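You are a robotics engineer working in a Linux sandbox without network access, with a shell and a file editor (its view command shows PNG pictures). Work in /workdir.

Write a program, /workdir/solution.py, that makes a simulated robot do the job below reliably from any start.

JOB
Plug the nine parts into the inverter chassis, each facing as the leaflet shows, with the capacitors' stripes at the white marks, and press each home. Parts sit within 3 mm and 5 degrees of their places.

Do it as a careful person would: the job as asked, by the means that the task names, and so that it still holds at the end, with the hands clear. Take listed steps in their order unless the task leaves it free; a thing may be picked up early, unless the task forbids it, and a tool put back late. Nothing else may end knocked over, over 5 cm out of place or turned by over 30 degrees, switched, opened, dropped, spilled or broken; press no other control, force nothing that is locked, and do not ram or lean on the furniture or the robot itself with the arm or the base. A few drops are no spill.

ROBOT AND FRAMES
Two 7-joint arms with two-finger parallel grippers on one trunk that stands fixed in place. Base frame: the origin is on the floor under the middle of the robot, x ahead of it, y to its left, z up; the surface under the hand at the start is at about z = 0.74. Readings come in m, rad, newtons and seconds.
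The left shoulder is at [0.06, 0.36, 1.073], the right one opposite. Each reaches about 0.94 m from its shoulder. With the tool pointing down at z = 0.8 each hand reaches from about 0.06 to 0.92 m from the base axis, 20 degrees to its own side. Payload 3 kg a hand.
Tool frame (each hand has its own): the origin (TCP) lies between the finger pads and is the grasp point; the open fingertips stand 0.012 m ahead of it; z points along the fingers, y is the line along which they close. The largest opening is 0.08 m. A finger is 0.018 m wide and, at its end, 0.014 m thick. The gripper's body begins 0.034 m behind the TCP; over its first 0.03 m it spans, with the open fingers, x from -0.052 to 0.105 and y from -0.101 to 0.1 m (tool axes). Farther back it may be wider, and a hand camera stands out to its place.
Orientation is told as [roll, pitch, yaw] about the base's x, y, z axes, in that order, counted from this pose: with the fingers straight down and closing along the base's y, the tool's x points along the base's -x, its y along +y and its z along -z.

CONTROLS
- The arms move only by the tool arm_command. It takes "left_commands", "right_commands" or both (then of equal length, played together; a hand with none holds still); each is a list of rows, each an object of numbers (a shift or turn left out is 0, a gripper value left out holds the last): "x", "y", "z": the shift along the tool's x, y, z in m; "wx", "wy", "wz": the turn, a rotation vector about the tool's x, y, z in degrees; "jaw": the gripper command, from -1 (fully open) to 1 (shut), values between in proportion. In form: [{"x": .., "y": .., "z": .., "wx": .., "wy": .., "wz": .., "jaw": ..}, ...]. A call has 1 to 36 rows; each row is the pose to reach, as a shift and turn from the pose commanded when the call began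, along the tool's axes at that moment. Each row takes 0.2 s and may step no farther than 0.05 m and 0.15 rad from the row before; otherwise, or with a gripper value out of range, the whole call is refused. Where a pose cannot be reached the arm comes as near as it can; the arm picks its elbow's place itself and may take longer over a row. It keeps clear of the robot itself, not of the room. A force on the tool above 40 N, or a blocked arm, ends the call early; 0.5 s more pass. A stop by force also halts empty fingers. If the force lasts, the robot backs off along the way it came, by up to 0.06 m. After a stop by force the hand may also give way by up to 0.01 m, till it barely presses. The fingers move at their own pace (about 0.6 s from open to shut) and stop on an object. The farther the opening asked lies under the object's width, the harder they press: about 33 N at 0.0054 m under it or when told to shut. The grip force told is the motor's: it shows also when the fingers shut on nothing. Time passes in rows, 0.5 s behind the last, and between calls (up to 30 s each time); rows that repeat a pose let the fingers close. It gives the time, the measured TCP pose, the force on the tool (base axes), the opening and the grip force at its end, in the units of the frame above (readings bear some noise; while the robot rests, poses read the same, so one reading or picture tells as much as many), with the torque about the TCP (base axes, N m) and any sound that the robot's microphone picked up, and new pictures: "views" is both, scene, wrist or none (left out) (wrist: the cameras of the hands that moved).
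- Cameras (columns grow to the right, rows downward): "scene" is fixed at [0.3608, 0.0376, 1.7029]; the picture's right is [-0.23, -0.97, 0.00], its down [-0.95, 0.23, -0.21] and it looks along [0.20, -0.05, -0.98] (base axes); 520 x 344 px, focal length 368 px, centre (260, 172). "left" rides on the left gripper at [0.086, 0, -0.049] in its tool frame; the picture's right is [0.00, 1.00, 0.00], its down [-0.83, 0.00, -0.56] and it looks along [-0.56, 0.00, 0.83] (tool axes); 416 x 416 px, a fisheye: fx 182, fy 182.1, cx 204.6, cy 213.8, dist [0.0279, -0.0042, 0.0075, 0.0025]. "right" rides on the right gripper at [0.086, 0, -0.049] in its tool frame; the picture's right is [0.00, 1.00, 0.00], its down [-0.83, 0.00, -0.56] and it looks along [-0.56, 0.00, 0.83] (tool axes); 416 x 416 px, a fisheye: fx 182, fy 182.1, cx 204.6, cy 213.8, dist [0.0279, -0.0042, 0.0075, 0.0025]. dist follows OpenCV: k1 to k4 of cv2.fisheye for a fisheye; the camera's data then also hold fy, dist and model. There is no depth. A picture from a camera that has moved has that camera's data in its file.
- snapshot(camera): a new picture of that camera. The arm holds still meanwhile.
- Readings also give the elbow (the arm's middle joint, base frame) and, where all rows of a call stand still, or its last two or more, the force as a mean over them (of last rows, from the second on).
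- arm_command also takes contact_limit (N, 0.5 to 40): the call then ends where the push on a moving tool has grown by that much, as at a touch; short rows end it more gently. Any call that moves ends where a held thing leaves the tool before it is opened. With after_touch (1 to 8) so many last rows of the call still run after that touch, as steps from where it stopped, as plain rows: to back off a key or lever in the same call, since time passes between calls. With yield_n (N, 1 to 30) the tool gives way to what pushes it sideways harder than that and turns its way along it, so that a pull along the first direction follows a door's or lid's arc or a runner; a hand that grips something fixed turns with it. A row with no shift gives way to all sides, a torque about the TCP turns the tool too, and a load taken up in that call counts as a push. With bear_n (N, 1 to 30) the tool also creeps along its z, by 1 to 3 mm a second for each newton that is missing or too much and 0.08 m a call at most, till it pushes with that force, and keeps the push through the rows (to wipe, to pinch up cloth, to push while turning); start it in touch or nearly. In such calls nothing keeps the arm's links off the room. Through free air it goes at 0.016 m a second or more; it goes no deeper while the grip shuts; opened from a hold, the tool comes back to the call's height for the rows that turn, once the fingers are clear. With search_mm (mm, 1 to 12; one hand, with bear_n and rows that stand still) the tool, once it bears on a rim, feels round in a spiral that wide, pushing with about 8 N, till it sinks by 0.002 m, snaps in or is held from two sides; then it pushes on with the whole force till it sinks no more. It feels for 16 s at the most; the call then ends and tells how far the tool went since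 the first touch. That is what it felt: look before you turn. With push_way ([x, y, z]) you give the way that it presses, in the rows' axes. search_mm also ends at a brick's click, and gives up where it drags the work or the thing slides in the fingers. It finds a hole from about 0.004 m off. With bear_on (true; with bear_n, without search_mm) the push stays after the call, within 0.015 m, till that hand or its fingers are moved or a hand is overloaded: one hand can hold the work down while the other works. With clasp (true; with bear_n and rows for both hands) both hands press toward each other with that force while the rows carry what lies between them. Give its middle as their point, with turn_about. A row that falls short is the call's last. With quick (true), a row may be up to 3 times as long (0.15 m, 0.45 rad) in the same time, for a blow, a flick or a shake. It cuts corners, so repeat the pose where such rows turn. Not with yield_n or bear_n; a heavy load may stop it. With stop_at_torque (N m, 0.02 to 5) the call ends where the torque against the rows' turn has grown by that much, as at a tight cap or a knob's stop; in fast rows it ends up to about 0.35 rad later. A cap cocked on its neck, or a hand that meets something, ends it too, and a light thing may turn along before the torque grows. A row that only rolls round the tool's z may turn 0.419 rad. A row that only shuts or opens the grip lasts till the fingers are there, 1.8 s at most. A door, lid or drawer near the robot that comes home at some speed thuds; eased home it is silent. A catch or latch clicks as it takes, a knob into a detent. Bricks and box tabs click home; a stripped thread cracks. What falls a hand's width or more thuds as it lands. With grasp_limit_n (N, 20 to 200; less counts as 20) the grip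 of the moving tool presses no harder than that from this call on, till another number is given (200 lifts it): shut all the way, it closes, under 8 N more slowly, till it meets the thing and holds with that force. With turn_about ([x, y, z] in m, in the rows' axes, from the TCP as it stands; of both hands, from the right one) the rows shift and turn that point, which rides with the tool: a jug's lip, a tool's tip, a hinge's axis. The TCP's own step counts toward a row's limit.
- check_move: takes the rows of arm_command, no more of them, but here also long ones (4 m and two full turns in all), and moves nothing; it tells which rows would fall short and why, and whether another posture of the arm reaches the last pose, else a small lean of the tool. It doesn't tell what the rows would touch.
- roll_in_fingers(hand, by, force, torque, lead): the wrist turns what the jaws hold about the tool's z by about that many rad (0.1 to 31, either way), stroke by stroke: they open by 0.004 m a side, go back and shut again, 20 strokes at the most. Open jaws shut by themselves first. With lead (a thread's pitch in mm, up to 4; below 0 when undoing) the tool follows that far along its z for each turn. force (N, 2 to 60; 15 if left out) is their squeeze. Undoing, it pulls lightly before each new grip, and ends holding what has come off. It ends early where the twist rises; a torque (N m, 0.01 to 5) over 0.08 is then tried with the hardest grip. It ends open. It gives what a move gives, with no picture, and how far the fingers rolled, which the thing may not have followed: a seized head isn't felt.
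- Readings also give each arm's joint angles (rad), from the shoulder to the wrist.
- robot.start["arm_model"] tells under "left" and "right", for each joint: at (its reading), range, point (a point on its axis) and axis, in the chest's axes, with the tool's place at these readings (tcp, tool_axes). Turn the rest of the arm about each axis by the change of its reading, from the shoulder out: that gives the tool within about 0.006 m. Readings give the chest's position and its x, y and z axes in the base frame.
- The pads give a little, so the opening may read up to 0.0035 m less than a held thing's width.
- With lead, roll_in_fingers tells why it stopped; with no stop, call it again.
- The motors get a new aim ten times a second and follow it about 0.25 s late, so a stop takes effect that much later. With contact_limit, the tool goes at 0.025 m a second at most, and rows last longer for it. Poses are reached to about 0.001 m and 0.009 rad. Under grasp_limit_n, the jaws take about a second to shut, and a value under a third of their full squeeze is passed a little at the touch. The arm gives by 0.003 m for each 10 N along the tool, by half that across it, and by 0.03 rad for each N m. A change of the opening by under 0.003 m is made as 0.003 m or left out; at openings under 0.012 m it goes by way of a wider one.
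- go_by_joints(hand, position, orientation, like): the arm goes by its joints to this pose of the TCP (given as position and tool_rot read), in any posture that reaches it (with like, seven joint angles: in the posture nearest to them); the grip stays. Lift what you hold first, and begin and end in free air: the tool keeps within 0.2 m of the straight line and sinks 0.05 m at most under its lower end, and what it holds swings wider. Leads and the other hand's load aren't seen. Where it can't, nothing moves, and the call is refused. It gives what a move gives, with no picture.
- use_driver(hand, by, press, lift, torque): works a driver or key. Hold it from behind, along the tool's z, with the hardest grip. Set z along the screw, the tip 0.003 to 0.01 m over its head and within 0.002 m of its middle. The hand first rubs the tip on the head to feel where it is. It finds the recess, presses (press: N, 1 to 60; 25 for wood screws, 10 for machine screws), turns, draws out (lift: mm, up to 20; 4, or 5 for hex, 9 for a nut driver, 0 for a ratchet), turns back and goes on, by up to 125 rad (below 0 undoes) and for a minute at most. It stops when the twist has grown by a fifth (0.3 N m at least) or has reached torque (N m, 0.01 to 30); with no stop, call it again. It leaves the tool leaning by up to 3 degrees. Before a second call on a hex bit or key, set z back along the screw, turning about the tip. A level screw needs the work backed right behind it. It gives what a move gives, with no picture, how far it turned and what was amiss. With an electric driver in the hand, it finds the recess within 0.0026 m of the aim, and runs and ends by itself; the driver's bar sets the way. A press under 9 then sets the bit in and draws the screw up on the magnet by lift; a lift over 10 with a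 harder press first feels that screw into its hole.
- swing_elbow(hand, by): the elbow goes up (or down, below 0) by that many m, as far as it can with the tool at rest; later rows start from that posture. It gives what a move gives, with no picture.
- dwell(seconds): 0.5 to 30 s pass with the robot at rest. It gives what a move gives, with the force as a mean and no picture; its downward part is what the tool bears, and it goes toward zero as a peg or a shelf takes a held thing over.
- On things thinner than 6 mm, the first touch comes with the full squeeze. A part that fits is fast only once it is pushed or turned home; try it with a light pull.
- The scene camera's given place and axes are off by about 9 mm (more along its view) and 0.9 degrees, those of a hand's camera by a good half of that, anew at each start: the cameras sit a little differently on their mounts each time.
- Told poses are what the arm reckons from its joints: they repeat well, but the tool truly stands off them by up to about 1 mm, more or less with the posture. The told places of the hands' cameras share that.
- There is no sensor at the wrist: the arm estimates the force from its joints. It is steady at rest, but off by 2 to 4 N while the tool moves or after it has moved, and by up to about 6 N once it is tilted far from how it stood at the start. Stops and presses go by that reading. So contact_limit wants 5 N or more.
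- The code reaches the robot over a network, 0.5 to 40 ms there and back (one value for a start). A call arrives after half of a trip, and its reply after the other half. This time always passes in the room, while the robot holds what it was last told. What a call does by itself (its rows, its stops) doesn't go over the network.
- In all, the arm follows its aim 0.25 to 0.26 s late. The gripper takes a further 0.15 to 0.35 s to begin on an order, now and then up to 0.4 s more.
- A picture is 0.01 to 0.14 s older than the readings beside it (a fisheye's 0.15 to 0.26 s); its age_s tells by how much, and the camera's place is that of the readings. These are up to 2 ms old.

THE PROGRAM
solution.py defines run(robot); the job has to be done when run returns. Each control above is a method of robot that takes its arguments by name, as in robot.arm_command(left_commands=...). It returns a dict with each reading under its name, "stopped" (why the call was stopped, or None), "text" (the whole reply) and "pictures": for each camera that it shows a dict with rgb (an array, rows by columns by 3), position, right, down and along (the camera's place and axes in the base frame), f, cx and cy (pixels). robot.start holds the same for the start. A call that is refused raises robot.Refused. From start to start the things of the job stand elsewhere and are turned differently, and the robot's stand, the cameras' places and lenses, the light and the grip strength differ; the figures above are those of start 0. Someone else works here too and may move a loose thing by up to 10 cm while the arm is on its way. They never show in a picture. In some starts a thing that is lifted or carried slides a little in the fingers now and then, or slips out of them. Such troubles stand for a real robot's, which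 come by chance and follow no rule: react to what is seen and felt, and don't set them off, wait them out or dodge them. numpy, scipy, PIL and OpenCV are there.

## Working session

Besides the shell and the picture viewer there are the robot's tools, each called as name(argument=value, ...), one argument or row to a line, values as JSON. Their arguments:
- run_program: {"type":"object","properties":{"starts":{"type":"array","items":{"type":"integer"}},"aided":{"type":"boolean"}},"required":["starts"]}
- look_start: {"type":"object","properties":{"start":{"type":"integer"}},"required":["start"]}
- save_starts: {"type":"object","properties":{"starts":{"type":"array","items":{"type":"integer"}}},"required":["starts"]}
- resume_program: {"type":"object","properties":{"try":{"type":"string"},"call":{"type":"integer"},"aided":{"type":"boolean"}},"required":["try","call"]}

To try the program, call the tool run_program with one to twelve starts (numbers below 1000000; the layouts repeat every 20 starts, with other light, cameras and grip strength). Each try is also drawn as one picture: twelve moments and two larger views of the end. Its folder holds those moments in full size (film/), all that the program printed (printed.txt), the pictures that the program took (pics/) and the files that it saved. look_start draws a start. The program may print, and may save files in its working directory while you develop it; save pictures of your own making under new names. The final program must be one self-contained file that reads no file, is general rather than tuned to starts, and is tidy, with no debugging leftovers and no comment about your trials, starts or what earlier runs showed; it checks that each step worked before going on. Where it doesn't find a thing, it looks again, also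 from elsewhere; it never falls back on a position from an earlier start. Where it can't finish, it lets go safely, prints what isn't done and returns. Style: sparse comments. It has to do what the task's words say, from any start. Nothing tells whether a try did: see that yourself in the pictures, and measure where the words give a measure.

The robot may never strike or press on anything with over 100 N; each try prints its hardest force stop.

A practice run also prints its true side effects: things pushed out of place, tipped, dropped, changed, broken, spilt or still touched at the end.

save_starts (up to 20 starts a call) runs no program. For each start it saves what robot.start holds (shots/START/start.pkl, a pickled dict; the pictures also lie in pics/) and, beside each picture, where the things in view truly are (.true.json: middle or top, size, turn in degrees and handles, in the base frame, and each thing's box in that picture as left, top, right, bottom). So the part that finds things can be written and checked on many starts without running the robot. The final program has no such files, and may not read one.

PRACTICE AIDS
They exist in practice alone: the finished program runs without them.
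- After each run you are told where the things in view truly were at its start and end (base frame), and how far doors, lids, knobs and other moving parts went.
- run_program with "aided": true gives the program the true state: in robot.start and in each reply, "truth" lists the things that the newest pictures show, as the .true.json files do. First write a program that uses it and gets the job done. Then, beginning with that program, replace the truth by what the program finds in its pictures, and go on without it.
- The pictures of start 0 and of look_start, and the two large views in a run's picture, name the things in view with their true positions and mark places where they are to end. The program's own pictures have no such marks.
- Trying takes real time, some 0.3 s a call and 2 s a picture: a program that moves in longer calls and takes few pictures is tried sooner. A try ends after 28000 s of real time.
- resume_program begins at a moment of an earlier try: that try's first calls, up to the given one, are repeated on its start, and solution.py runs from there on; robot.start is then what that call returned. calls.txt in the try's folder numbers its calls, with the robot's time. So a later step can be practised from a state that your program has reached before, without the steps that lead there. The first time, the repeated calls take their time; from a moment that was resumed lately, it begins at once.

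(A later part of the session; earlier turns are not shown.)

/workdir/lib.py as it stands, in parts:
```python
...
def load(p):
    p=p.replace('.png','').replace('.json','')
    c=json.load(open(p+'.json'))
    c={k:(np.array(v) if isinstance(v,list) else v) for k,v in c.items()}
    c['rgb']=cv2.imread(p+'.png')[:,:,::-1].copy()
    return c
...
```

```bash
cd /workdir; cat mont.py up.py; ls shots/0/pics; python3 mont.py v/m.png 1 4 shots/1/pics/000_left.png shots/1/pics/000_right.png shots/3/pics/000_left.png shots/3/pics/000_right.png shots/6/pics/000_left.png shots/6/pics/000_right.png shots/11/pics/000_left.png shots/11/pics/000_right.png; cat shots/1/pics/000_scene.true.json | head -c 3000; cat fit3.py
```

```text
import sys,cv2,numpy as np
out=sys.argv[1]; s=float(sys.argv[2]); cols=int(sys.argv[3])
ims=[cv2.resize(cv2.imread(p),None,fx=s,fy=s,interpolation=cv2.INTER_CUBIC) for p in sys.argv[4:]]
h=max(i.shape[0] for i in ims); w=max(i.shape[1] for i in ims)
ims=[cv2.copyMakeBorder(i,0,h-i.shape[0],0,w-i.shape[1],0) for i in ims]
while len(ims)%cols: ims.append(np.zeros_like(ims[0]))
cv2.imwrite(out,np.vstack([np.hstack(ims[r:r+cols]) for r in range(0,len(ims),cols)]))
import sys,cv2
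p=sys.argv[1]; s=float(sys.argv[2]); o=sys.argv[3]
im=cv2.imread(p)
if len(sys.argv)>4:
    a,b,c,d=map(int,sys.argv[4:8]); im=im[b:d,a:c]
cv2.imwrite(o,cv2.resize(im,None,fx=s,fy=s,interpolation=cv2.INTER_CUBIC))
000_left.json
000_left.png
000_left.true.json
000_right.json
000_right.png
000_right.true.json
000_scene.json
000_scene.png
000_scene.true.json
{"time_s": 0.0, "things": [{"name": "inverter chassis", "centre": [0.615, 0.153, 0.768], "size": [0.23, 0.15, 0.056], "yaw": 23.0, "tilt": 0, "foot_top_z": [0.74, 0.796], "box": [176, 126, 301, 246]}, {"name": "link capacitor", "centre": [0.69, 0.418, 0.772], "size": [0.035, 0.035, 0.05], "yaw": -90.0, "tilt": 0, "foot_top_z": [0.747, 0.797], "box": [101, 199, 124, 217]}, {"name": "link capacitor", "centre": [0.69, 0.342, 0.772], "size": [0.035, 0.035, 0.05], "yaw": -90.0, "tilt": 0, "foot_top_z": [0.747, 0.797], "box": [134, 183, 155, 202]}, {"name": "green terminal block", "centre": [0.498, 0.314, 0.751], "size": [0.022, 0.016, 0.028], "yaw": 37.0, "tilt": 90, "foot_top_z": [0.74, 0.762], "box": [190, 261, 202, 276]}, {"name": "cartridge fuse", "centre": [0.594, 0.35, 0.76], "size": [0.051, 0.014, 0.014], "yaw": -90.0, "tilt": 11, "foot_top_z": [0.752, 0.768], "box": [149, 227, 173, 243]}, {"name": "yellow relay", "centre": [0.682, -0.043, 0.767], "size": [0.029, 0.022, 0.041], "yaw": -92.0, "tilt": 0, "foot_top_z": [0.747, 0.788], "box": [296, 111, 313, 128]}, {"name": "orange terminal block", "centre": [0.679, -0.123, 0.761], "size": [0.033, 0.016, 0.028], "yaw": -92.0, "tilt": 0, "foot_top_z": [0.747, 0.775], "box": [328, 99, 344, 114]}, {"name": "driver card", "centre": [0.622, -0.041, 0.77], "size": [0.044, 0.011, 0.047], "yaw": -92.0, "tilt": 0, "foot_top_z": [0.747, 0.794], "box": [305, 135, 326, 151]}, {"name":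 "driver card", "centre": [0.619, -0.121, 0.77], "size": [0.044, 0.011, 0.047], "yaw": -92.0, "tilt": 0, "foot_top_z": [0.747, 0.794], "box": [337, 120, 359, 137]}, {"name": "control module", "centre": [0.557, -0.031, 0.756], "size": [0.056, 0.032, 0.025], "yaw": -124.0, "tilt": 42, "foot_top_z": [0.736, 0.776], "box": [311, 165, 339, 180]}, {"name": "capacitor tray", "centre": [0.64, 0.38, 0.749], "size": [0.18, 0.2, 0.018], "yaw": -90.0, "tilt": 0, "foot_top_z": [0.74, 0.758], "box": [87, 165, 196, 261]}, {"name": "module tray", "centre": [0.621, -0.081, 0.747], "size": [0.18, 0.2, 0.015], "yaw": -92.0, "tilt": 0, "foot_top_z": [0.74, 0.755], "box": [277, 86, 385, 194]}, {"name": "yellow banana plug", "centre": [0.822, -0.156, 0.751], "size": [0.013, 0.013, 0.056], "yaw": -90.0, "tilt": 90, "foot_top_z": [0.745, 0.758], "box": [312, 40, 325, 61]}, {"name": "yellow banana plug", "centre": [0.822, -0.116, 0.751], "size": [0.013, 0.013, 0.056], "yaw": -90.0, "tilt": 90, "foot_top_z": [0.745, 0.758], "box": [297, 47, 310, 68]}, {"name": "blue banana plug", "centre": [0.822, -0.192, 0.751], "size": [0.013, 0.013, 0.056], "yaw": -90.0, "tilt": 90, "foot_top_z": [0.745, 0.758], "box": [326, 34, 339, 54]}, {"name": "blue banana plug", "centre": [0.822, -0.232, 0.751], "size": [0.013, 0.013, 0.056], "yaw": -90.0, "tilt": 90, "foot_top_z": [0.745, 0.758], "box": [341, 27, 348, 37]}]}import c13,c13b,pickle,dims
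from lib import save
from dims import *
from head import rot_of
V=[mkview(c) for c in c13.C]
def mtray2(P):
    s=mtray(P); return s
fs={'mtray':mtray,'ctray':ctray}
for k,pose,vs,init in(('mtray',flat(.59,-.2,.74,-90),V[18:30],dict(rim=3,rh=11,mL=49,mW=24,mh=14.6,oL=45,oW=25,dL=53,dW=21,dh=14.6,oh=14.6,rh_=0)),('ctray',flat(.59,.28,.74,-90),V[30:34],dict(rim=3,rh=11,gx=-42,gy=-45,gL=35,gW=25,gh=15))):
    P=Dims(init); P.pop('rh_',0); fitdims(fs[k],P,pose,vs,[TAB],fixed=('f','L','W'),reach=(3,2,2,1.5))
def relay(P): return block(0,0,P('L',28.5),P('W',22),P('z0',6),P('H',41),YELLOW)+block(P('px',9),0,P('pt',2),P('pW',12),0,P('z0',6),YELLOW)+block(-P('px',9),0,P('pt',2),P('pW',12),0,P('z0',6),YELLOW)
def module(P):
    return (block(0,0,P('L',56),P('W',32),P('z0',12),P('z1',13.6),BLUE)+block(0,0,P('pL',32),P('pW',7),0,P('pz',7),BLACK)+block(0,0,P('hL',41),P('hW',12),P('pz',7),P('z0',12),BLACK)
      +box(P('s0',-16),P('s1',8),-P('sw',10.7),P('sw',10.7),P('z1',13.6),P('H',25),METAL)+box(P('w0',18),P('w1',26),-P('ww',7),P('ww',7),P('z1',13.6),P('wz',19.5),WHITE))
def cap(P):
    H=P('H',50)
    return (disc(0,0,P('R',17.2),P('z0',5),H,BLUE)+disc(0,0,P('r',12),H,H+.1,METAL)+block(0,P('py',5),P('pw',2.5),P('pl',2.5),0,P('z0',5),METAL)+block(0,-P('py',5),P('pw',2.5),P('pl',2.5),0,P('z0',5),METAL)
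      +box(-P('sw',7.2),P('sw',7.2),-P('sy',17.5),-15,P('s0',11),P('s1',48),WHITE)+box(-P('tw',5.5),P('tw',5.5),-P('t0',16),-P('t1',13),H,H+.2,WHITE))
dims.PALETTE[TABLE]=(170,170,160)
ims=[]
for name,fn,h,g,rel in(('fuse',fuse,'left',[0,0,6],0),('green',lambda P:terminal(P,2,GREEN),'left',[0,0,24],180),('org',lambda P:terminal(P,3,ORANGE),'right',[0,0,24],0),('module',module,'right',[-4,0,27],180),('relay',relay,'right',[0,0,35],0),('cap',cap,'left',[0,0,42],-90)):
    G=Pose(np.array(g)/1000,about('z',rel)@np.diag([-1.,1,-1])); vs=[]
    for tag,k in((':side',0),(':side',1),(':air',0)):
        c,r=c13b.get(name+tag,k); T=Pose(r[h+'_position'],rot_of(r[h+'_tool_rot'])); v=View(c); v.told=T.inverse()@v.told; vs.append(v)
        w=r[h+'_width']*500
        v.near=[(Shape(block(0,w+7,19,13.5,-40,12.5,HAND)+block(0,-w-7,19,13.5,-40,12.5,HAND)),Pose())]
    bg=[(Shape(frame(0,0,(900,900),(800,800),-400,400,TABLE)+block(0,0,900,900,400,410,TABLE)),Pose())]
    P=Dims({'pitch':10.2,'h0':14.3,'h1':21.3,'z0':7.5} if name in('green','org') else {}); print(name,end=' ')
    pose=fitdims(fn,P,G.inverse(),vs,bg,free=(1,1,1,1,1,1),reach=(4,3,2,2,1.5,1.5)); print('    in hand',np.round(G.inverse().twist_to(pose)*([1000]*3+[57.3]*3),1))
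    ims+=[overlay(v,Shape(fn(P)),pose,bg,290) for v in vs]
save('v/a.png',np.vstack([np.hstack(ims[r*6:r*6+6]) for r in range(3)]))
```

View /workdir/start0/pics/000_scene.png

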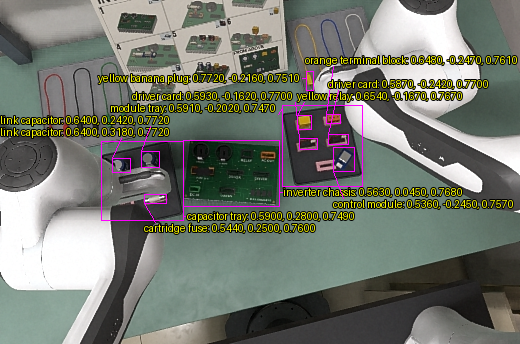

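View /workdir/v/m.png

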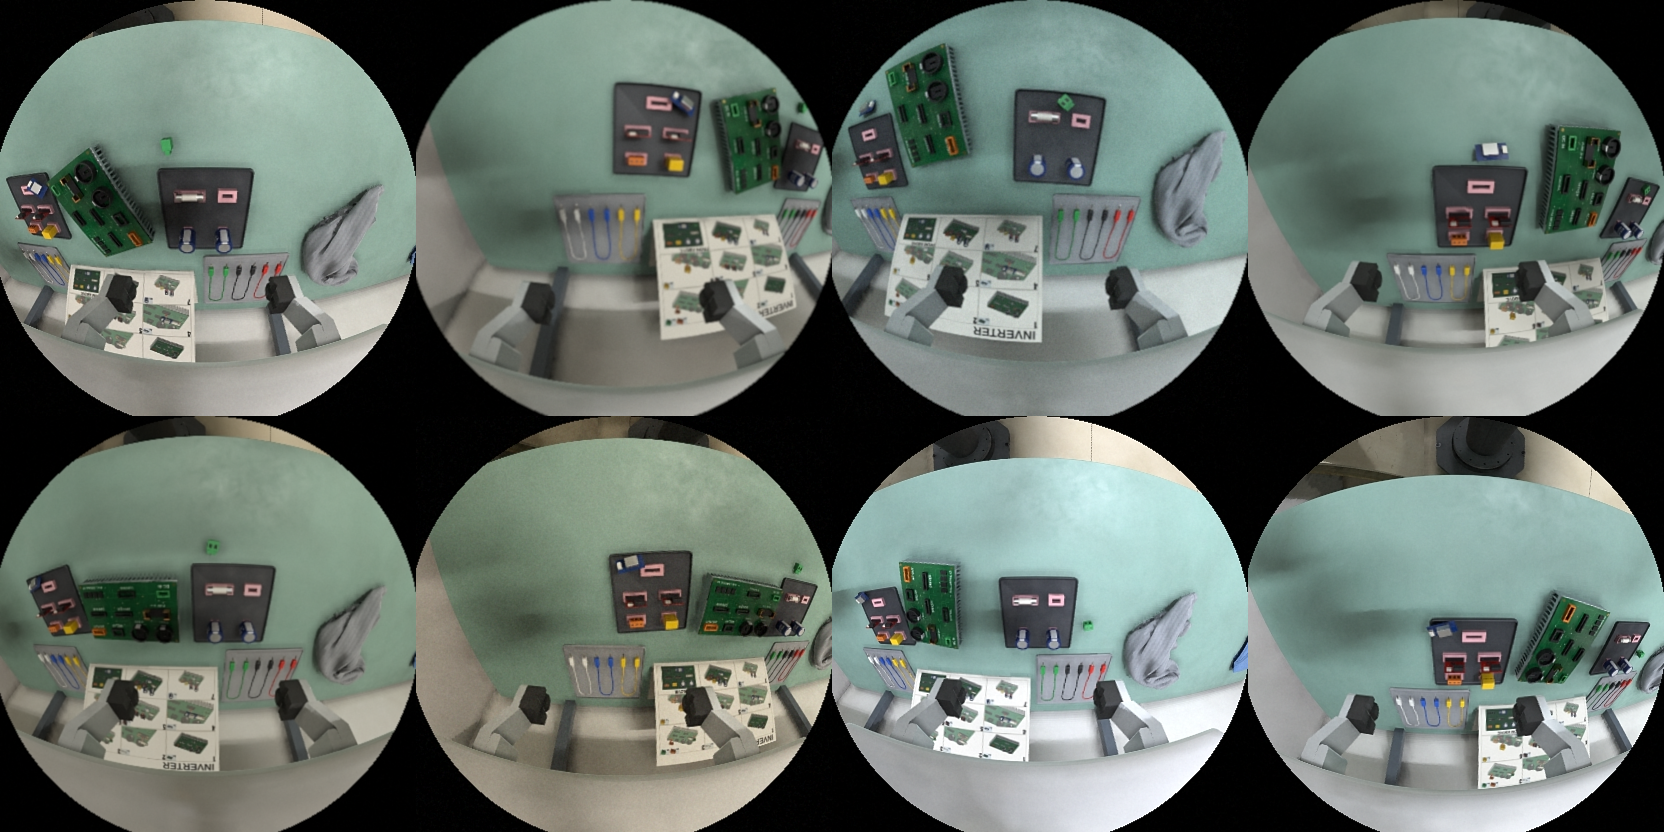

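```bash
cd /workdir; cat > /tmp/t.py <<'E'
import json,pickle,numpy as np
for n in range(20):
    s=pickle.load(open(f'shots/{n}/start.pkl','rb'))
    T={}
    for c in('scene','left','right'):
        for t in json.load(open(f'shots/{n}/pics/000_{c}.true.json'))['things']:
            T[(t['name'],tuple(t['centre']))]=t
    g=lambda k:[(*[round(x,3) for x in t['centre']],t['yaw'],t['tilt']) for (nm,_),t in T.items() if nm==k]
    print(n,'ch',g('inverter chassis'),'ct',g('capacitor tray'),'mt',g('module tray'))
    print('    green',g('green terminal block'),'mod',g('control module'),'L',s['left_position'],s['left_tool_rot'][2],'R',s['right_position'],s['right_tool_rot'][2])
s=pickle.load(open('shots/0/start.pkl','rb'))
print({k:v for k,v in s.items() if k not in('pictures','text')})
print({k:v for k,v in s['pictures']['left'].items() if k!='rgb'})
E
python3 /tmp/t.py
```

```text
0 ch [(0.563, 0.045, 0.768, -107.0, 0)] ct [(0.59, 0.28, 0.749, -90.0, 0)] mt [(0.591, -0.202, 0.747, -94.0, 0)]
    green [(0.503, 0.331, 0.759, -179.0, 0)] mod [(0.536, -0.245, 0.757, 132.0, 0)] L [0.5023, 0.2472, 1.0324] -0.002 R [0.613, -0.2408, 1.0133] -0.002
1 ch [(0.615, 0.153, 0.768, 23.0, 0)] ct [(0.64, 0.38, 0.749, -90.0, 0)] mt [(0.621, -0.081, 0.747, -92.0, 0)]
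    green [(0.498, 0.314, 0.751, 37.0, 90)] mod [(0.557, -0.031, 0.756, -124.0, 42)] L [0.5177, 0.3741, 1.0117] -0.002 R [0.6488, -0.1507, 1.0951] 0.0
2 ch [(0.65, -0.007, 0.768, -98.0, 0)] ct [(0.64, 0.23, 0.749, -90.0, 0)] mt [(0.64, -0.25, 0.747, -90.0, 0)]
    green [(0.63, 0.356, 0.748, 19.0, 90)] mod [(0.554, -0.297, 0.757, 95.0, 0)] L [0.5553, 0.2353, 0.9955] 0.0 R [0.5912, -0.2758, 1.0941] 0.0
3 ch [(0.557, -0.04, 0.768, 7.0, 0)] ct [(0.642, 0.228, 0.749, -93.0, 0)] mt [(0.64, -0.25, 0.747, -90.0, 0)]
    green [(0.565, 0.24, 0.753, 137.0, 90)] mod [(0.512, -0.235, 0.751, 96.0, 42)] L [0.65, 0.1889, 1.0777] 0.0 R [0.5133, -0.3078, 1.0078] 0.0
4 ch [(0.53, 0.144, 0.768, 13.0, 0)] ct [(0.593, 0.386, 0.749, -82.0, 0)] mt [(0.581, -0.101, 0.747, -91.0, 0)]
    green [(0.581, 0.433, 0.759, 173.0, 0)] mod [(0.521, -0.1, 0.759, -91.0, 0)] L [0.5602, 0.4181, 1.0134] 0.0 R [0.5552, -0.1207, 1.0039] -0.003
5 ch [(0.599, -0.072, 0.768, -90.0, 0)] ct [(0.59, 0.18, 0.749, -90.0, 0)] mt [(0.6, -0.306, 0.747, -89.0, 0)]
    green [(0.581, 0.248, 0.759, 125.0, 0)] mod [(0.517, -0.249, 0.757, -80.0, 0)] L [0.5567, 0.1039, 1.0766] -0.002 R [0.5035, -0.3193, 1.0706] -0.002
6 ch [(0.638, 0.047, 0.768, -92.0, 0)] ct [(0.64, 0.28, 0.749, -90.0, 0)] mt [(0.619, -0.19, 0.747, -85.0, 0)]
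    green [(0.506, 0.235, 0.748, 80.0, 90)] mod [(0.546, -0.243, 0.756, -74.0, 42)] L [0.5316, 0.2206, 1.066] 0.0 R [0.54, -0.264, 1.0817] 0.0
7 ch [(0.565, 0.142, 0.768, 66.0, 0)] ct [] mt [(0.592, -0.102, 0.747, -92.0, 0)]
    green [(0.583, 0.384, 0.759, -11.0, 0)] mod [(0.512, -0.139, 0.757, 117.0, 0)] L [0.425, 0.2936, 1.0983] -0.002 R [0.6046, -0.1155, 1.0115] -0.001
8 ch [(0.516, -0.011, 0.768, 124.0, 0)] ct [(0.59, 0.23, 0.749, -90.0, 0)] mt [(0.59, -0.25, 0.747, -90.0, 0)]
    green [(0.544, 0.302, 0.756, -169.0, 90)] mod [(0.554, -0.203, 0.757, -88.0, 0)] L [0.5557, 0.2299, 1.0625] 0.0 R [0.525, -0.3041, 1.0016] 0.0
9 ch [(0.584, 0.09, 0.768, -162.0, 0)] ct [(0.69, 0.33, 0.749, -90.0, 0)] mt [(0.692, -0.152, 0.747, -84.0, 0)]
    green [(0.693, 0.433, 0.754, 24.0, 0)] mod [(0.588, -0.217, 0.752, 109.0, 0)] L [0.494, 0.2792, 1.0696] -0.001 R [0.5963, -0.2148, 1.0873] 0.0
10 ch [(0.571, 0.141, 0.768, -17.0, 0)] ct [(0.58, 0.373, 0.749, -94.0, 0)] mt [(0.588, -0.089, 0.747, -93.0, 0)]
    green [(0.51, 0.443, 0.759, 74.0, 0)] mod [(0.513, -0.037, 0.757, -48.0, 0)] L [0.4898, 0.3695, 1.0019] -0.002 R [0.4064, -0.0566, 1.0514] 0.0
11 ch [(0.647, 0.109, 0.768, 169.0, 0)] ct [(0.69, 0.38, 0.749, -90.0, 0)] mt [(0.69, -0.1, 0.747, -90.0, 0)]
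    green [(0.711, 0.507, 0.754, -78.0, 0)] mod [(0.606, -0.165, 0.758, -75.0, 19)] L [0.5539, 0.3709, 1.0847] 0.0 R [0.494, -0.1494, 1.0113] 0.0
12 ch [(0.488, 0.117, 0.768, -18.0, 0)] ct [(0.582, 0.379, 0.749, -88.0, 0)] mt [(0.575, -0.103, 0.747, -91.0, 0)]
    green [(0.573, 0.502, 0.754, -150.0, 0)] mod [(0.498, -0.15, 0.757, 59.0, 0)] L [0.5479, 0.3246, 1.0218] -0.002 R [0.6441, -0.17, 1.0148] -0.002
13 ch [(0.599, 0.025, 0.768, 24.0, 0)] ct [(0.59, 0.28, 0.749, -90.0, 0)] mt [(0.59, -0.2, 0.747, -90.0, 0)]
    green [(0.593, 0.407, 0.754, 128.0, 0)] mod [(0.54, -0.14, 0.757, -112.0, 0)] L [0.4783, 0.2415, 1.0865] 0.002 R [0.5222, -0.192, 1.0559] 0.0
14 ch [(0.539, -0.057, 0.768, 71.0, 0)] ct [(0.64, 0.18, 0.749, -90.0, 0)] mt [(0.64, -0.3, 0.747, -90.0, 0)]
    green [(0.635, 0.282, 0.754, -14.0, 0)] mod [(0.56, -0.336, 0.757, 178.0, 0)] L [0.5819, 0.1442, 1.098] 0.002 R [0.5463, -0.263, 1.0698] -0.002
15 ch [(0.589, 0.057, 0.768, -89.0, 0)] ct [(0.59, 0.28, 0.749, -90.0, 0)] mt [(0.593, -0.203, 0.747, -95.0, 0)]
    green [(0.607, 0.402, 0.754, -13.0, 0)] mod [(0.522, -0.246, 0.756, -67.0, 42)] L [0.5139, 0.1882, 1.0679] -0.002 R [0.5879, -0.2954, 1.0814] 0.0
16 ch [(0.536, 0.004, 0.768, 14.0, 0)] ct [(0.627, 0.226, 0.749, -90.0, 0)] mt [(0.64, -0.25, 0.747, -90.0, 0)]
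    green [(0.639, 0.244, 0.759, 90.0, 0)] mod [(0.533, -0.263, 0.752, 90.0, 0)] L [0.5584, 0.1849, 1.0757] -0.002 R [0.5032, -0.2108, 1.064] 0.0
17 ch [(0.607, 0.086, 0.768, 176.0, 0)] ct [(0.59, 0.28, 0.749, -90.0, 0)] mt [(0.577, -0.195, 0.747, -98.0, 0)]
    green [(0.592, 0.214, 0.759, -40.0, 0)] mod [(0.532, -0.232, 0.756, -119.0, 42)] L [0.6337, 0.265, 1.009] 0.0 R [0.5611, -0.2112, 1.0375] -0.002
18 ch [(0.513, -0.009, 0.768, 178.0, 0)] ct [(0.597, 0.232, 0.749, -88.0, 0)] mt []
    green [(0.477, 0.267, 0.754, -149.0, 0)] mod [(0.505, -0.301, 0.757, -127.0, 0)] L [0.6071, 0.2456, 1.0237] 0.0 R [0.4806, -0.2675, 1.0967] -0.002
19 ch [(0.605, 0.137, 0.768, -69.0, 0)] ct [(0.69, 0.38, 0.749, -90.0, 0)] mt [(0.69, -0.1, 0.747, -90.0, 0)]
    green [(0.587, 0.481, 0.754, 10.0, 0)] mod [(0.633, -0.161, 0.757, -131.0, 0)] L [0.5324, 0.3417, 1.0627] -0.002 R [0.5022, -0.1088, 1.0099] -0.001
{'stopped': None, 't': 0.0, 'left_position': [0.5023, 0.2472, 1.0324], 'left_tool_rot': [0.0, 0.0, -0.002], 'left_wrist_force': [0.0, 0.0, 0.0], 'left_moment': [0.0, 0.0, 0.0], 'left_width': 0.08, 'left_finger_force': 0.0, 'left_joint angles': [0.113, -0.229, 0.133, 2.428, 0.037, 0.941, 0.22], 'left_elbow': [0.067, 0.3481, 1.399], 'right_position': [0.613, -0.2408, 1.0133], 'right_tool_rot': [0.0, 0.0, -0.002], 'right_wrist_force': [0.0, 0.0, 0.0], 'right_moment': [0.0, 0.0, 0.0], 'right_width': 0.08, 'right_finger_force': 0.1, 'right_joint angles': [0.126, 0.115, 0.089, 2.08, -0.012, 0.948, 0.222], 'right_elbow': [0.1762, -0.3381, 1.3782], 'chest position': [0.0001, -0.0001, 1.0729], 'chest axes': [[1.0, -0.0004, 0.0], [0.0004, 1.0, 0.0], [0.0, 0.0, 1.0]], 'arm_model': {'left': {'at': [0.1138, -0.22777, 0.1323, 2.42793, 0.03683, 0.94021, 0.22044], 'range': [[-2.86234, 2.86234], [-1.72788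, 1.72788], [-2.86234, 2.86234], [0.10472, 3.03687], [-2.86234, 2.86234], [-0.57596, 3.12414], [-3.64774, 2.07694]], 'point': [[0.06, 0.36, 0.0], [0.06, 0.36, 0.0], [-0.0109, 0.3681, 0.3078], [0.067, 0.3482, 0.3263], [0.4163, 0.2667, 0.1664], [0.4163, 0.2667, 0.1664], [0.5022, 0.2474, 0.0593]], 'axis': [[0.0, 0.0, -1.0], [0.1135, 0.9935, 0.0], [0.2244, -0.0256, -0.9742], [0.2401, 0.9703, 0.0298], [-0.7879, 0.1769, 0.5899], [0.2191, 0.9757, 0.0], [0.0003, -0.0001, 1.0]], 'slides': [False, False, False, False, False, False, False], 'tcp': [0.5022, 0.2474, -0.0407], 'tool_axes': [[-1.0, 0.0005, 0.0003], [0.0005, 1.0, 0.0001], [-0.0003, 0.0001, -1.0]]}, 'right': {'at': [0.12584, 0.11432, 0.08866, 2.08043, -0.01187, 0.94684, 0.22183], 'range': [[-2.86234, 2.86234], [-1.72788, 1.72788], [-2.86234, 2.86234], [0.10472, 3.03687], [-2.86234, 2.86234], [-0.57596, 3.12414], [-3.64774, 2.07694]], 'point': [[0.06, -0.36, 0.0], [0.06, -0.36, 0.0], [0.0958, -0.3555, 0.3139], [0.1758, -0.338, 0.3046], [0.5272, -0.26, 0.1473], [0.5272, -0.26, 0.1473], [0.6131, -0.2406, 0.0404]], 'axis': [[0.0, 0.0, 1.0], [-0.1256, 0.9921, 0.0], [0.1132, 0.0143, 0.9935], [-0.2124, 0.9771, 0.0101], [0.7921, 0.1782, -0.5838], [-0.2192, 0.9757, 0.0005], [0.0003, 0.0005, -1.0]], 'slides': [False, False, False, False, False, False, False], 'tcp': [0.6131, -0.2406, -0.0596], 'tool_axes': [[-1.0, 0.001, -0.0003], [0.001, 1.0, 0.0005], [0.0003, 0.0005, -1.0]]}}}
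{'position': array([0.4167, 0.247 , 1.0812]), 'right': array([ 1.9e-03,  1.0e+00, -9.0e-04]), 'down': array([ 0.8278, -0.0011,  0.5611]), 'along': array([ 0.5611, -0.0018, -0.8278]), 'f': 182.0, 'cx': 204.6, 'cy': 213.8, 'fy': 182.1, 'dist': array([ 0.0279, -0.0042,  0.0075,  0.0025]), 'model': 'fisheye', 'age_s': 0.173}
```

```bash
cd /workdir; grep -rn -i "check\|short" runs/*/printed.txt | cut -c1-700 | head -20; ls runs/007_start13 runs/007_start13/pics | head -40; cat runs/007_start13/printed.txt | cut -c1-260 | head -70; cat solution.py
```

```text
runs/007_start13:
calls.txt
film
film.png
log.pkl
pics
printed.txt
solution.py

runs/007_start13/pics:
000_left.json
000_left.png
000_right.json
000_right.png
000_scene.json
000_scene.png
036_right.json
036_right.png
038_right.json
038_right.png
042_right.json
042_right.png
097_right.json
097_right.png
101_right.json
101_right.png
103_right.json
103_right.png
107_right.json
107_right.png
158_right.json
158_right.png
163_right.json
163_right.png
165_right.json
165_right.png
168_right.json
168_right.png
218_right.json
218_right.png
pitch50 l [0.42 0.42 0.74] -> [0.4199, 0.4198, 0.7548] [0.004, 0.873, -1.567] [-0.3, 2.0, 1.4] 0.0401 stopped in row 8 (left hand): the force on the tool changed by as much as was asked; the commanded pose now lies on the row's line, as far along as the tool g
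   moment [-0.37, 0.02, -0.17] [0.227, 0.447, -0.098, 2.555, -1.304, 0.86, -0.19]
pitch60 l [0.42 0.42 0.74] -> [0.4193, 0.4205, 0.7627] [-0.007, 1.047, -1.576] [-1.5, 2.3, 2.7] 0.0401 stopped in row 8 (left hand): the force on the tool changed by as much as was asked; the commanded pose now lies on the row's line, as far along as the tool 
   moment [-0.35, -0.04, -0.24] [0.232, 0.497, -0.017, 2.513, -1.278, 1.072, -0.152]
pitch68 l [0.42 0.42 0.74] -> [0.4195, 0.4205, 0.7713] [-0.009, 1.183, -1.578] [-0.8, 4.1, 2.2] 0.0401 stopped in row 7 (left hand): the force on the tool changed by as much as was asked; the commanded pose now lies on the row's line, as far along as the tool 
   moment [-0.41, -0.15, -0.23] [0.239, 0.541, 0.033, 2.477, -1.258, 1.236, -0.126]
pitch-25 l [0.42 0.42 0.74] -> [0.4204, 0.4194, 0.7552] [0.002, -0.438, -1.569] [-0.8, -0.8, 1.1] 0.0401 stopped in row 9 (left hand): the force on the tool changed by as much as was asked; the commanded pose now lies on the row's line, as far along as the too
   moment [0.05, 0.07, 0.09] [0.017, 0.367, -0.22, 2.597, 1.119, 0.572, -2.831]
pitch-33 l [0.42 0.42 0.74] -> [0.4195, 0.4196, 0.7556] [-0.002, -0.576, -1.567] [-0.1, -0.4, 1.1] 0.0401 stopped in row 9 (left hand): the force on the tool changed by as much as was asked; the commanded pose now lies on the row's line, as far along as the to
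   moment [0.03, -0.08, 0.09] [0.038, 0.405, -0.316, 2.553, 1.14, 0.759, -2.899]
pitch-42 l [0.42 0.42 0.74] -> [0.4203, 0.4199, 0.7675] [0.0, -0.731, -1.567] [-1.8, -1.2, 9.1] 0.0401 stopped in row 6 (left hand): the force on the tool changed by as much as was asked; the commanded pose now lies on the row's line, as far along as the tool 
   moment [1.04, 0.15, 0.39] [0.044, 0.429, -0.405, 2.512, 1.127, 0.97, -2.937]
org:grip jaw 1 0.0153 45.2 [-0.8, -0.2, 0.7]
org (0, -2.4) from -0.1 -2.6 at 0.4 -0.5 z 7.2 [0.6 2.8 0.2] 
org (0, -1.6) from -0.1 -1.8 at 0.5 -0.7 z 7.7 [0.6 0.6 0.5] 
org (0, -0.8) from -0.4 -0.7 at 0.3 -0.8 z 7.4 [-0.  -0.1  0.7] 
org (0, 0) from 0.0 0.1 at 0.4 0.5 z 9.4 [0.6 1.2 0.4] 
org (0, 0.8) from 0.2 1.3 at 0.1 0.2 z 7.3 [0.2 0.2 1.4] 
org (0, 1.6) from -0.0 1.3 at 0.1 0.4 z 9.0 [ 0.5 -1.2 -0.4] 
org (0, 2.4) from -0.1 2.4 at 0.5 1.2 z 7.6 [ 0.5 -0.1  0.5] 
org (-2.4, 0) from -1.9 0.5 at -1.7 0.1 z 8.7 [1.8 0.3 1.3] 
org (-1.6, 0) from -1.4 0.3 at -0.5 0.6 z 7.6 [1.6 1.6 1.1] 
org (-0.8, 0) from -0.9 0.3 at -0.4 -0.1 z 9.3 [ 0.3  2.  -0.1] 
org (0.8, 0) from 0.6 -0.6 at 0.9 0.5 z 7.9 [1.3 0.6 1.5] 
org (1.6, 0) from 1.5 0.8 at 1.6 0.4 z 8.3 [0.8 0.6 1.4] 
org (2.4, 0) from 1.4 -0.6 at 2.7 0.6 z 8.6 [-0.8 -0.4 -0.2] 
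org search 123.2 at 0.4 -0.0 z 0.9 [-1.0, -0.3, 1.4] snap stopped in row 6 (right hand): it sank and bears again, or is held from two sides; the commanded pose is now the measured one ['the right tool went since the first touch: [-0.0009, -0.0006, -0.0074]', '
dwell [0.661, 0.1044, 0.8056] [-0.2, 0.4, 0.3]
unload [0.661, 0.1044, 0.8056] [0.2, 1.0, 0.1]
org:open jaw 0.25 0.0303 0.2 [0.2, 0.8, -0.3]
org:after r [0.6606 0.1043 0.8347] -> [0.6614, 0.1044, 0.8351] [0.002, -0.005, 0.407] [0.7, 0.6, 0.1] 0.0303 
module:grip jaw 1 0.0211 44.6 [0.6, 0.7, -0.4]
module (0, -2.4) from -0.2 -2.3 at 0.3 -2.0 z 7.8 [ 0.1 -0.6 -0.5] 
module (0, -1.6) from -0.4 -2.2 at -0.2 -1.7 z 7.9 [0.8 0.9 0.1] 
module (0, -0.8) from -0.2 -0.2 at 0.3 0.1 z 6.9 [ 1.4 -0.3  1.8] 
module (0, 0) from 0.2 0.2 at -0.1 0.2 z 6.7 [1.  0.3 1.1] 
module (0, 0.8) from -0.4 0.1 at -0.2 0.4 z 8.5 [ 0.8 -0.1 -0.7] 
module (0, 1.6) from 0.4 1.7 at 1.0 0.3 z 8.7 [ 0.9 -2.4  1.1] 
module (0, 2.4) from -0.4 2.4 at -0.3 2.3 z 7.6 [-0.1  0.3  0.1] 
module (-2.4, 0) from -2.0 -0.4 at -2.0 0.0 z 7.5 [ 0.2  0.5 -0.1] 
module (-1.6, 0) from -1.8 -0.1 at -0.6 0.3 z 7.0 [ 0.6 -0.4  0.9] 
module (-0.8, 0) from -0.5 0.1 at -0.5 0.3 z 6.8 [0.3 0.6 0. ] 
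module (0.8, 0) from 1.0 0.3 at 1.1 0.3 z 7.2 [-0.3 -0.7  1.6] 
module (1.6, 0) from 1.5 -0.1 at 1.6 0.3 z 7.6 [-1.2 -0.3  0. ] 
module (2.4, 0) from 2.6 0.2 at 2.6 0.2 z 7.7 [-0.7  0.5 -0.2] 
module search 197.9 at 0.1 0.3 z 0.6 [-0.1, -0.5, 1.8] snap stopped in row 6 (right hand): it sank and bears again, or is held from two sides; the commanded pose is now the measured one ['the right tool went since the first touch: [0.0003, 0.0002, -0.0056]', '
dwell [0.6083, -0.0253, 0.8083] [0.5, -0.2, 1.2]
unload [0.6083, -0.0253, 0.8083] [0.5, -0.3, 1.1]
module:open jaw 0.12499999999999989 0.035 0.0 [0.3, -0.1, 0.6]
module:after r [ 0.6084 -0.0256  0.8377] -> [0.6086, -0.0253, 0.8378] [-0.002, 0.004, -2.725] [0.1, 0.8, 1.0] 0.035 
card:grip jaw 1 0.0102 45.0 [0.3, -0.4, -0.3]
card (0, -2.4) from 0.5 -2.2 at 0.0 -1.8 z 6.6 [-0.4 -0.2  1. ] 
card (0, -1.6) from -0.1 -1.4 at -0.1 -0.2 z 4.7 [-0.1  0.5  0.2] 
card (0, -0.8) from 0.1 -0.9 at 0.4 -0.3 z 5.3 [ 0.5 -0.   1.2] 
card (0, 0) from 0.4 -0.0 at 0.4 -0.4 z 5.4 [0.5 0.3 1.2] 
card (0, 0.8) from 0.6 1.0 at 0.3 -0.1 z 5.0 [0.8 0.2 0.5] 
card (0, 1.6) from 0.5 1.1 at 0.6 0.3 z 5.4 [ 0.4 -1.7  0.7] 
card (0, 2.4) from -0.2 2.4 at 0.5 1.4 z 6.0 [ 1.5  0.3 -0.2] 
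card (-2.4, 0) from -2.9 -0.5 at -2.7 0.2 z 6.4 [1.  0.3 0.7] 
card (-1.6, 0) from -1.2 -0.4 at -0.8 -0.0 z 5.4 [-0.1  0.8  0.8] 
card (-0.8, 0) from -0.8 -0.4 at -0.4 0.2 z 5.1 [ 0.6 -0.3  1.6] 
card (0.8, 0) from 1.0 0.1 at 0.9 -0.3 z 5.7 [ 0.8 -0.8  1.1] 
card (1.6, 0) from 1.6 -0.0 at 1.6 -0.1 z 6.5 [-0.2  0.3  0.6] 
card (2.4, 0) from 2.2 -0.2 at 2.7 -0.3 z 6.9 [0.1 0.8 0.9] 
card search 283.0 at -0.1 -0.6 z -0.2 [0.3, 1.0, 0.1] snap stopped in row 6 (right hand): it sank and bears again, or is held from two sides; the commanded pose is now the measured one ['the right tool went since the first touch: [-0.0018, 0.0004, -0.0067]', '
dwell [0.6021, 0.0234, 0.8235] [-0.2, 0.8, 0.1]
unload [0.6021, 0.0234, 0.8235] [0.0, 1.1, -0.2]
card:open jaw 0.375 0.0252 0.0 [-0.1, 0.9, -0.6]
card:after r [0.6019 0.024  0.8537] -> [0.6017, 0.0241, 0.8533] [-0.002, -0.004, 0.412] [0.1, 1.7, 0.6] 0.0252 
import numpy as np, pickle, json
from scipy.spatial.transform import Rotation as Rot
R0=np.diag([-1.,1,-1])
def rot_of(rpy): return Rot.from_euler('xyz',rpy).as_matrix()@R0
def RR(yaw,pitch=0,roll=0): return rot_of(np.radians([roll,pitch,yaw]))
class M:
    def __init__(s,robot): s.r=robot; s.last=robot.start; s.log=[]; s.n=0
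    def pose(s,h): return np.array(s.last[h+'_position']),rot_of(s.last[h+'_tool_rot'])
    def note(s,r,tag):
        s.last=r; s.log.append((tag,r))
    def go(s,h,p,Rb,views='wrist',jaw=None,tag='',step=0.04,quiet=False,**kw):
        p0,Ra=s.pose(h); p=np.array(p,float)
        if Rb is None: Rb=Ra
        d=Ra.T@(p-p0); w=Rot.from_matrix(Ra.T@Rb).as_rotvec()
        n=int(max(1,np.ceil(np.linalg.norm(d)/step),np.ceil(np.linalg.norm(w)/0.13)))
        rows=[dict(zip('x y z wx wy wz'.split(),map(float,np.r_[d*k/n,np.degrees(w)*k/n]))) for k in range(1,n+1)]
        rows.append(dict(rows[-1]))
        if jaw is not None:
            for r in rows: r['jaw']=jaw
        r=s.r.arm_command(**{h+'_commands':rows},views=views,**kw); s.note(r,tag)
        e=np.linalg.norm(np.array(r[h+'_position'])-p)
        if not quiet or e>0.003 or r['stopped']: print(tag,h[0],np.round(p,4),'->',r[h+'_position'],r[h+'_tool_rot'],r[h+'_wrist_force'],r[h+'_width'],r['stopped'] or '')
        return r
    def jaw(s,h,j,tag='',views='none',**kw):
        r=s.r.arm_command(**{h+'_commands':[{'jaw':j}]},views=views,**kw); s.note(r,tag)
        print(tag,'jaw',j,r[h+'_width'],r[h+'_finger_force'],r[h+'_wrist_force']); return r
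    def snap(s,c,tag=''):
        r=s.r.snapshot(camera=c); s.log.append((tag,{**s.last,**r})); return r
    def dump(s): pickle.dump(s.log,open('log.pkl','wb'))
def run(robot):
    m=M(robot); a=np.radians(23.66); X=np.array([np.cos(a),np.sin(a),0]); Y=np.array([-X[1],X[0],0]); O=np.array([.5993,.025,.7807]); Z=np.array([0,0,1.])
    h='left'
    for pitch in (50,60,68,-25,-33,-42):
        m.go(h,[.45,.42,.9],RR(-90),views='none',quiet=True,jaw=0)
        R=RR(-90,pitch); m.go(h,[.42,.42,.82],R,views='none',quiet=True)
        r=m.go(h,[.42,.42,.74],R,views='none',contact_limit=6,quiet=True,step=0.01,tag='pitch%d'%pitch)
        print('   moment',r['left_moment'],r['left_joint angles'])
        m.go(h,[.42,.42,.82],R,views='none',quiet=True)
    m.go(h,[.45,.42,1.0],RR(-90),views='none',quiet=True)
    h='right'
    def job(name,p,pyaw,g,rel,width,sock,off):
        def tcp(p,yaw): return np.array(p)+Rot.from_euler('z',yaw,degrees=True).apply(np.array(g)/1000)
        y0=pyaw+rel; t=tcp(p,pyaw); op=1-2*min(0.08,width+0.014)/0.08
        m.go(h,t*[1,1,0]+0.9*Z,RR(y0),views='none',jaw=op,quiet=True)
        m.go(h,t+0.03*Z,RR(y0),tag=name+':pre',quiet=True)
        m.go(h,t,RR(y0),views='none',contact_limit=8,tag=name+':down',quiet=True)
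        m.jaw(h,1,tag=name+':grip',views='wrist')
        m.go(h,t*[1,1,0]+0.9*Z,RR(y0),views='none',quiet=True)
        y1=23.66+rel; t=tcp(O+X*sock[0]/1000+Y*sock[1]/1000,23.66)
        m.go(h,t*[1,1,0]+0.9*Z,RR(y1),views='none',quiet=True)
        m.go(h,t+0.014*Z,RR(y1),tag=name+':hover',quiet=True)
        for dx,dy in [(0,d) for d in(-2.4,-1.6,-.8,0,.8,1.6,2.4)]+[(d,0) for d in(-2.4,-1.6,-.8,.8,1.6,2.4)]:
            q=t+(X*dx+Y*dy)/1000
            r0=m.go(h,q+0.012*Z,RR(y1),views='none',quiet=True)
            p0,Ra=m.pose(h); d=Ra.T@(q+0.002*Z-p0)
            r=robot.arm_command(right_commands=[dict(zip('xyz',map(float,d*k/8))) for k in range(1,9)],contact_limit=5); m.note(r,name+':probe')
            e=(np.array(r[h+'_position'])-t)*1000; e0=(p0-t)*1000
            print(name,(dx,dy),'from %.1f %.1f at %.1f %.1f z %.1f'%(e0@X,e0@Y,e@X,e@Y,e[2]),np.round([np.dot(r[h+'_wrist_force'],k) for k in(X,Y,Z)],1),r.get('heard',''))
            m.go(h,np.array(r[h+'_position'])+0.008*Z,RR(y1),views='none',quiet=True)
        m.go(h,t+(X*off[0]+Y*off[1])/1000+0.011*Z,RR(y1),views='none',quiet=True)
        r=robot.arm_command(right_commands=[{}]*6,bear_n=26,search_mm=4); m.note(r,name+':search'); e=(np.array(r[h+'_position'])-t)*1000
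        print(name,'search',r['t'],'at %.1f %.1f z %.1f'%(e@X,e@Y,e[2]),r[h+'_wrist_force'],r.get('heard',''),r['stopped'],[l for l in r['text'].split('\n') if not l.startswith(('left','right','chest','t:'))])
        r=robot.dwell(seconds=0.5); m.note(r,''); print('dwell',r[h+'_position'],r[h+'_wrist_force'])
        r=robot.arm_command(right_commands=[{}]*4,bear_n=1); m.note(r,''); print('unload',r[h+'_position'],r[h+'_wrist_force'])
        m.jaw(h,op,tag=name+':open')
        m.go(h,t+0.03*Z,RR(y1),tag=name+':after')
        m.go(h,t*[1,1,0]+0.92*Z,RR(y1),views='none',quiet=True)
    job('org',[.65,-.24,.747],-90,[0,0,24],0,.016,(88,48),(1.5,1.5))
    job('module',[.54,-.1403,.745],-112.3,[-4,0,27],180,.021,(-8,-50),(-1.5,1.5))
    m.go(h,[.6,-.1,.95],RR(60),views='none',quiet=True)
    job('card',[.59,-.24,.747],-90,[-6,0,43],0,.011,(8,-2),(1.5,-2))
    m.dump()
```

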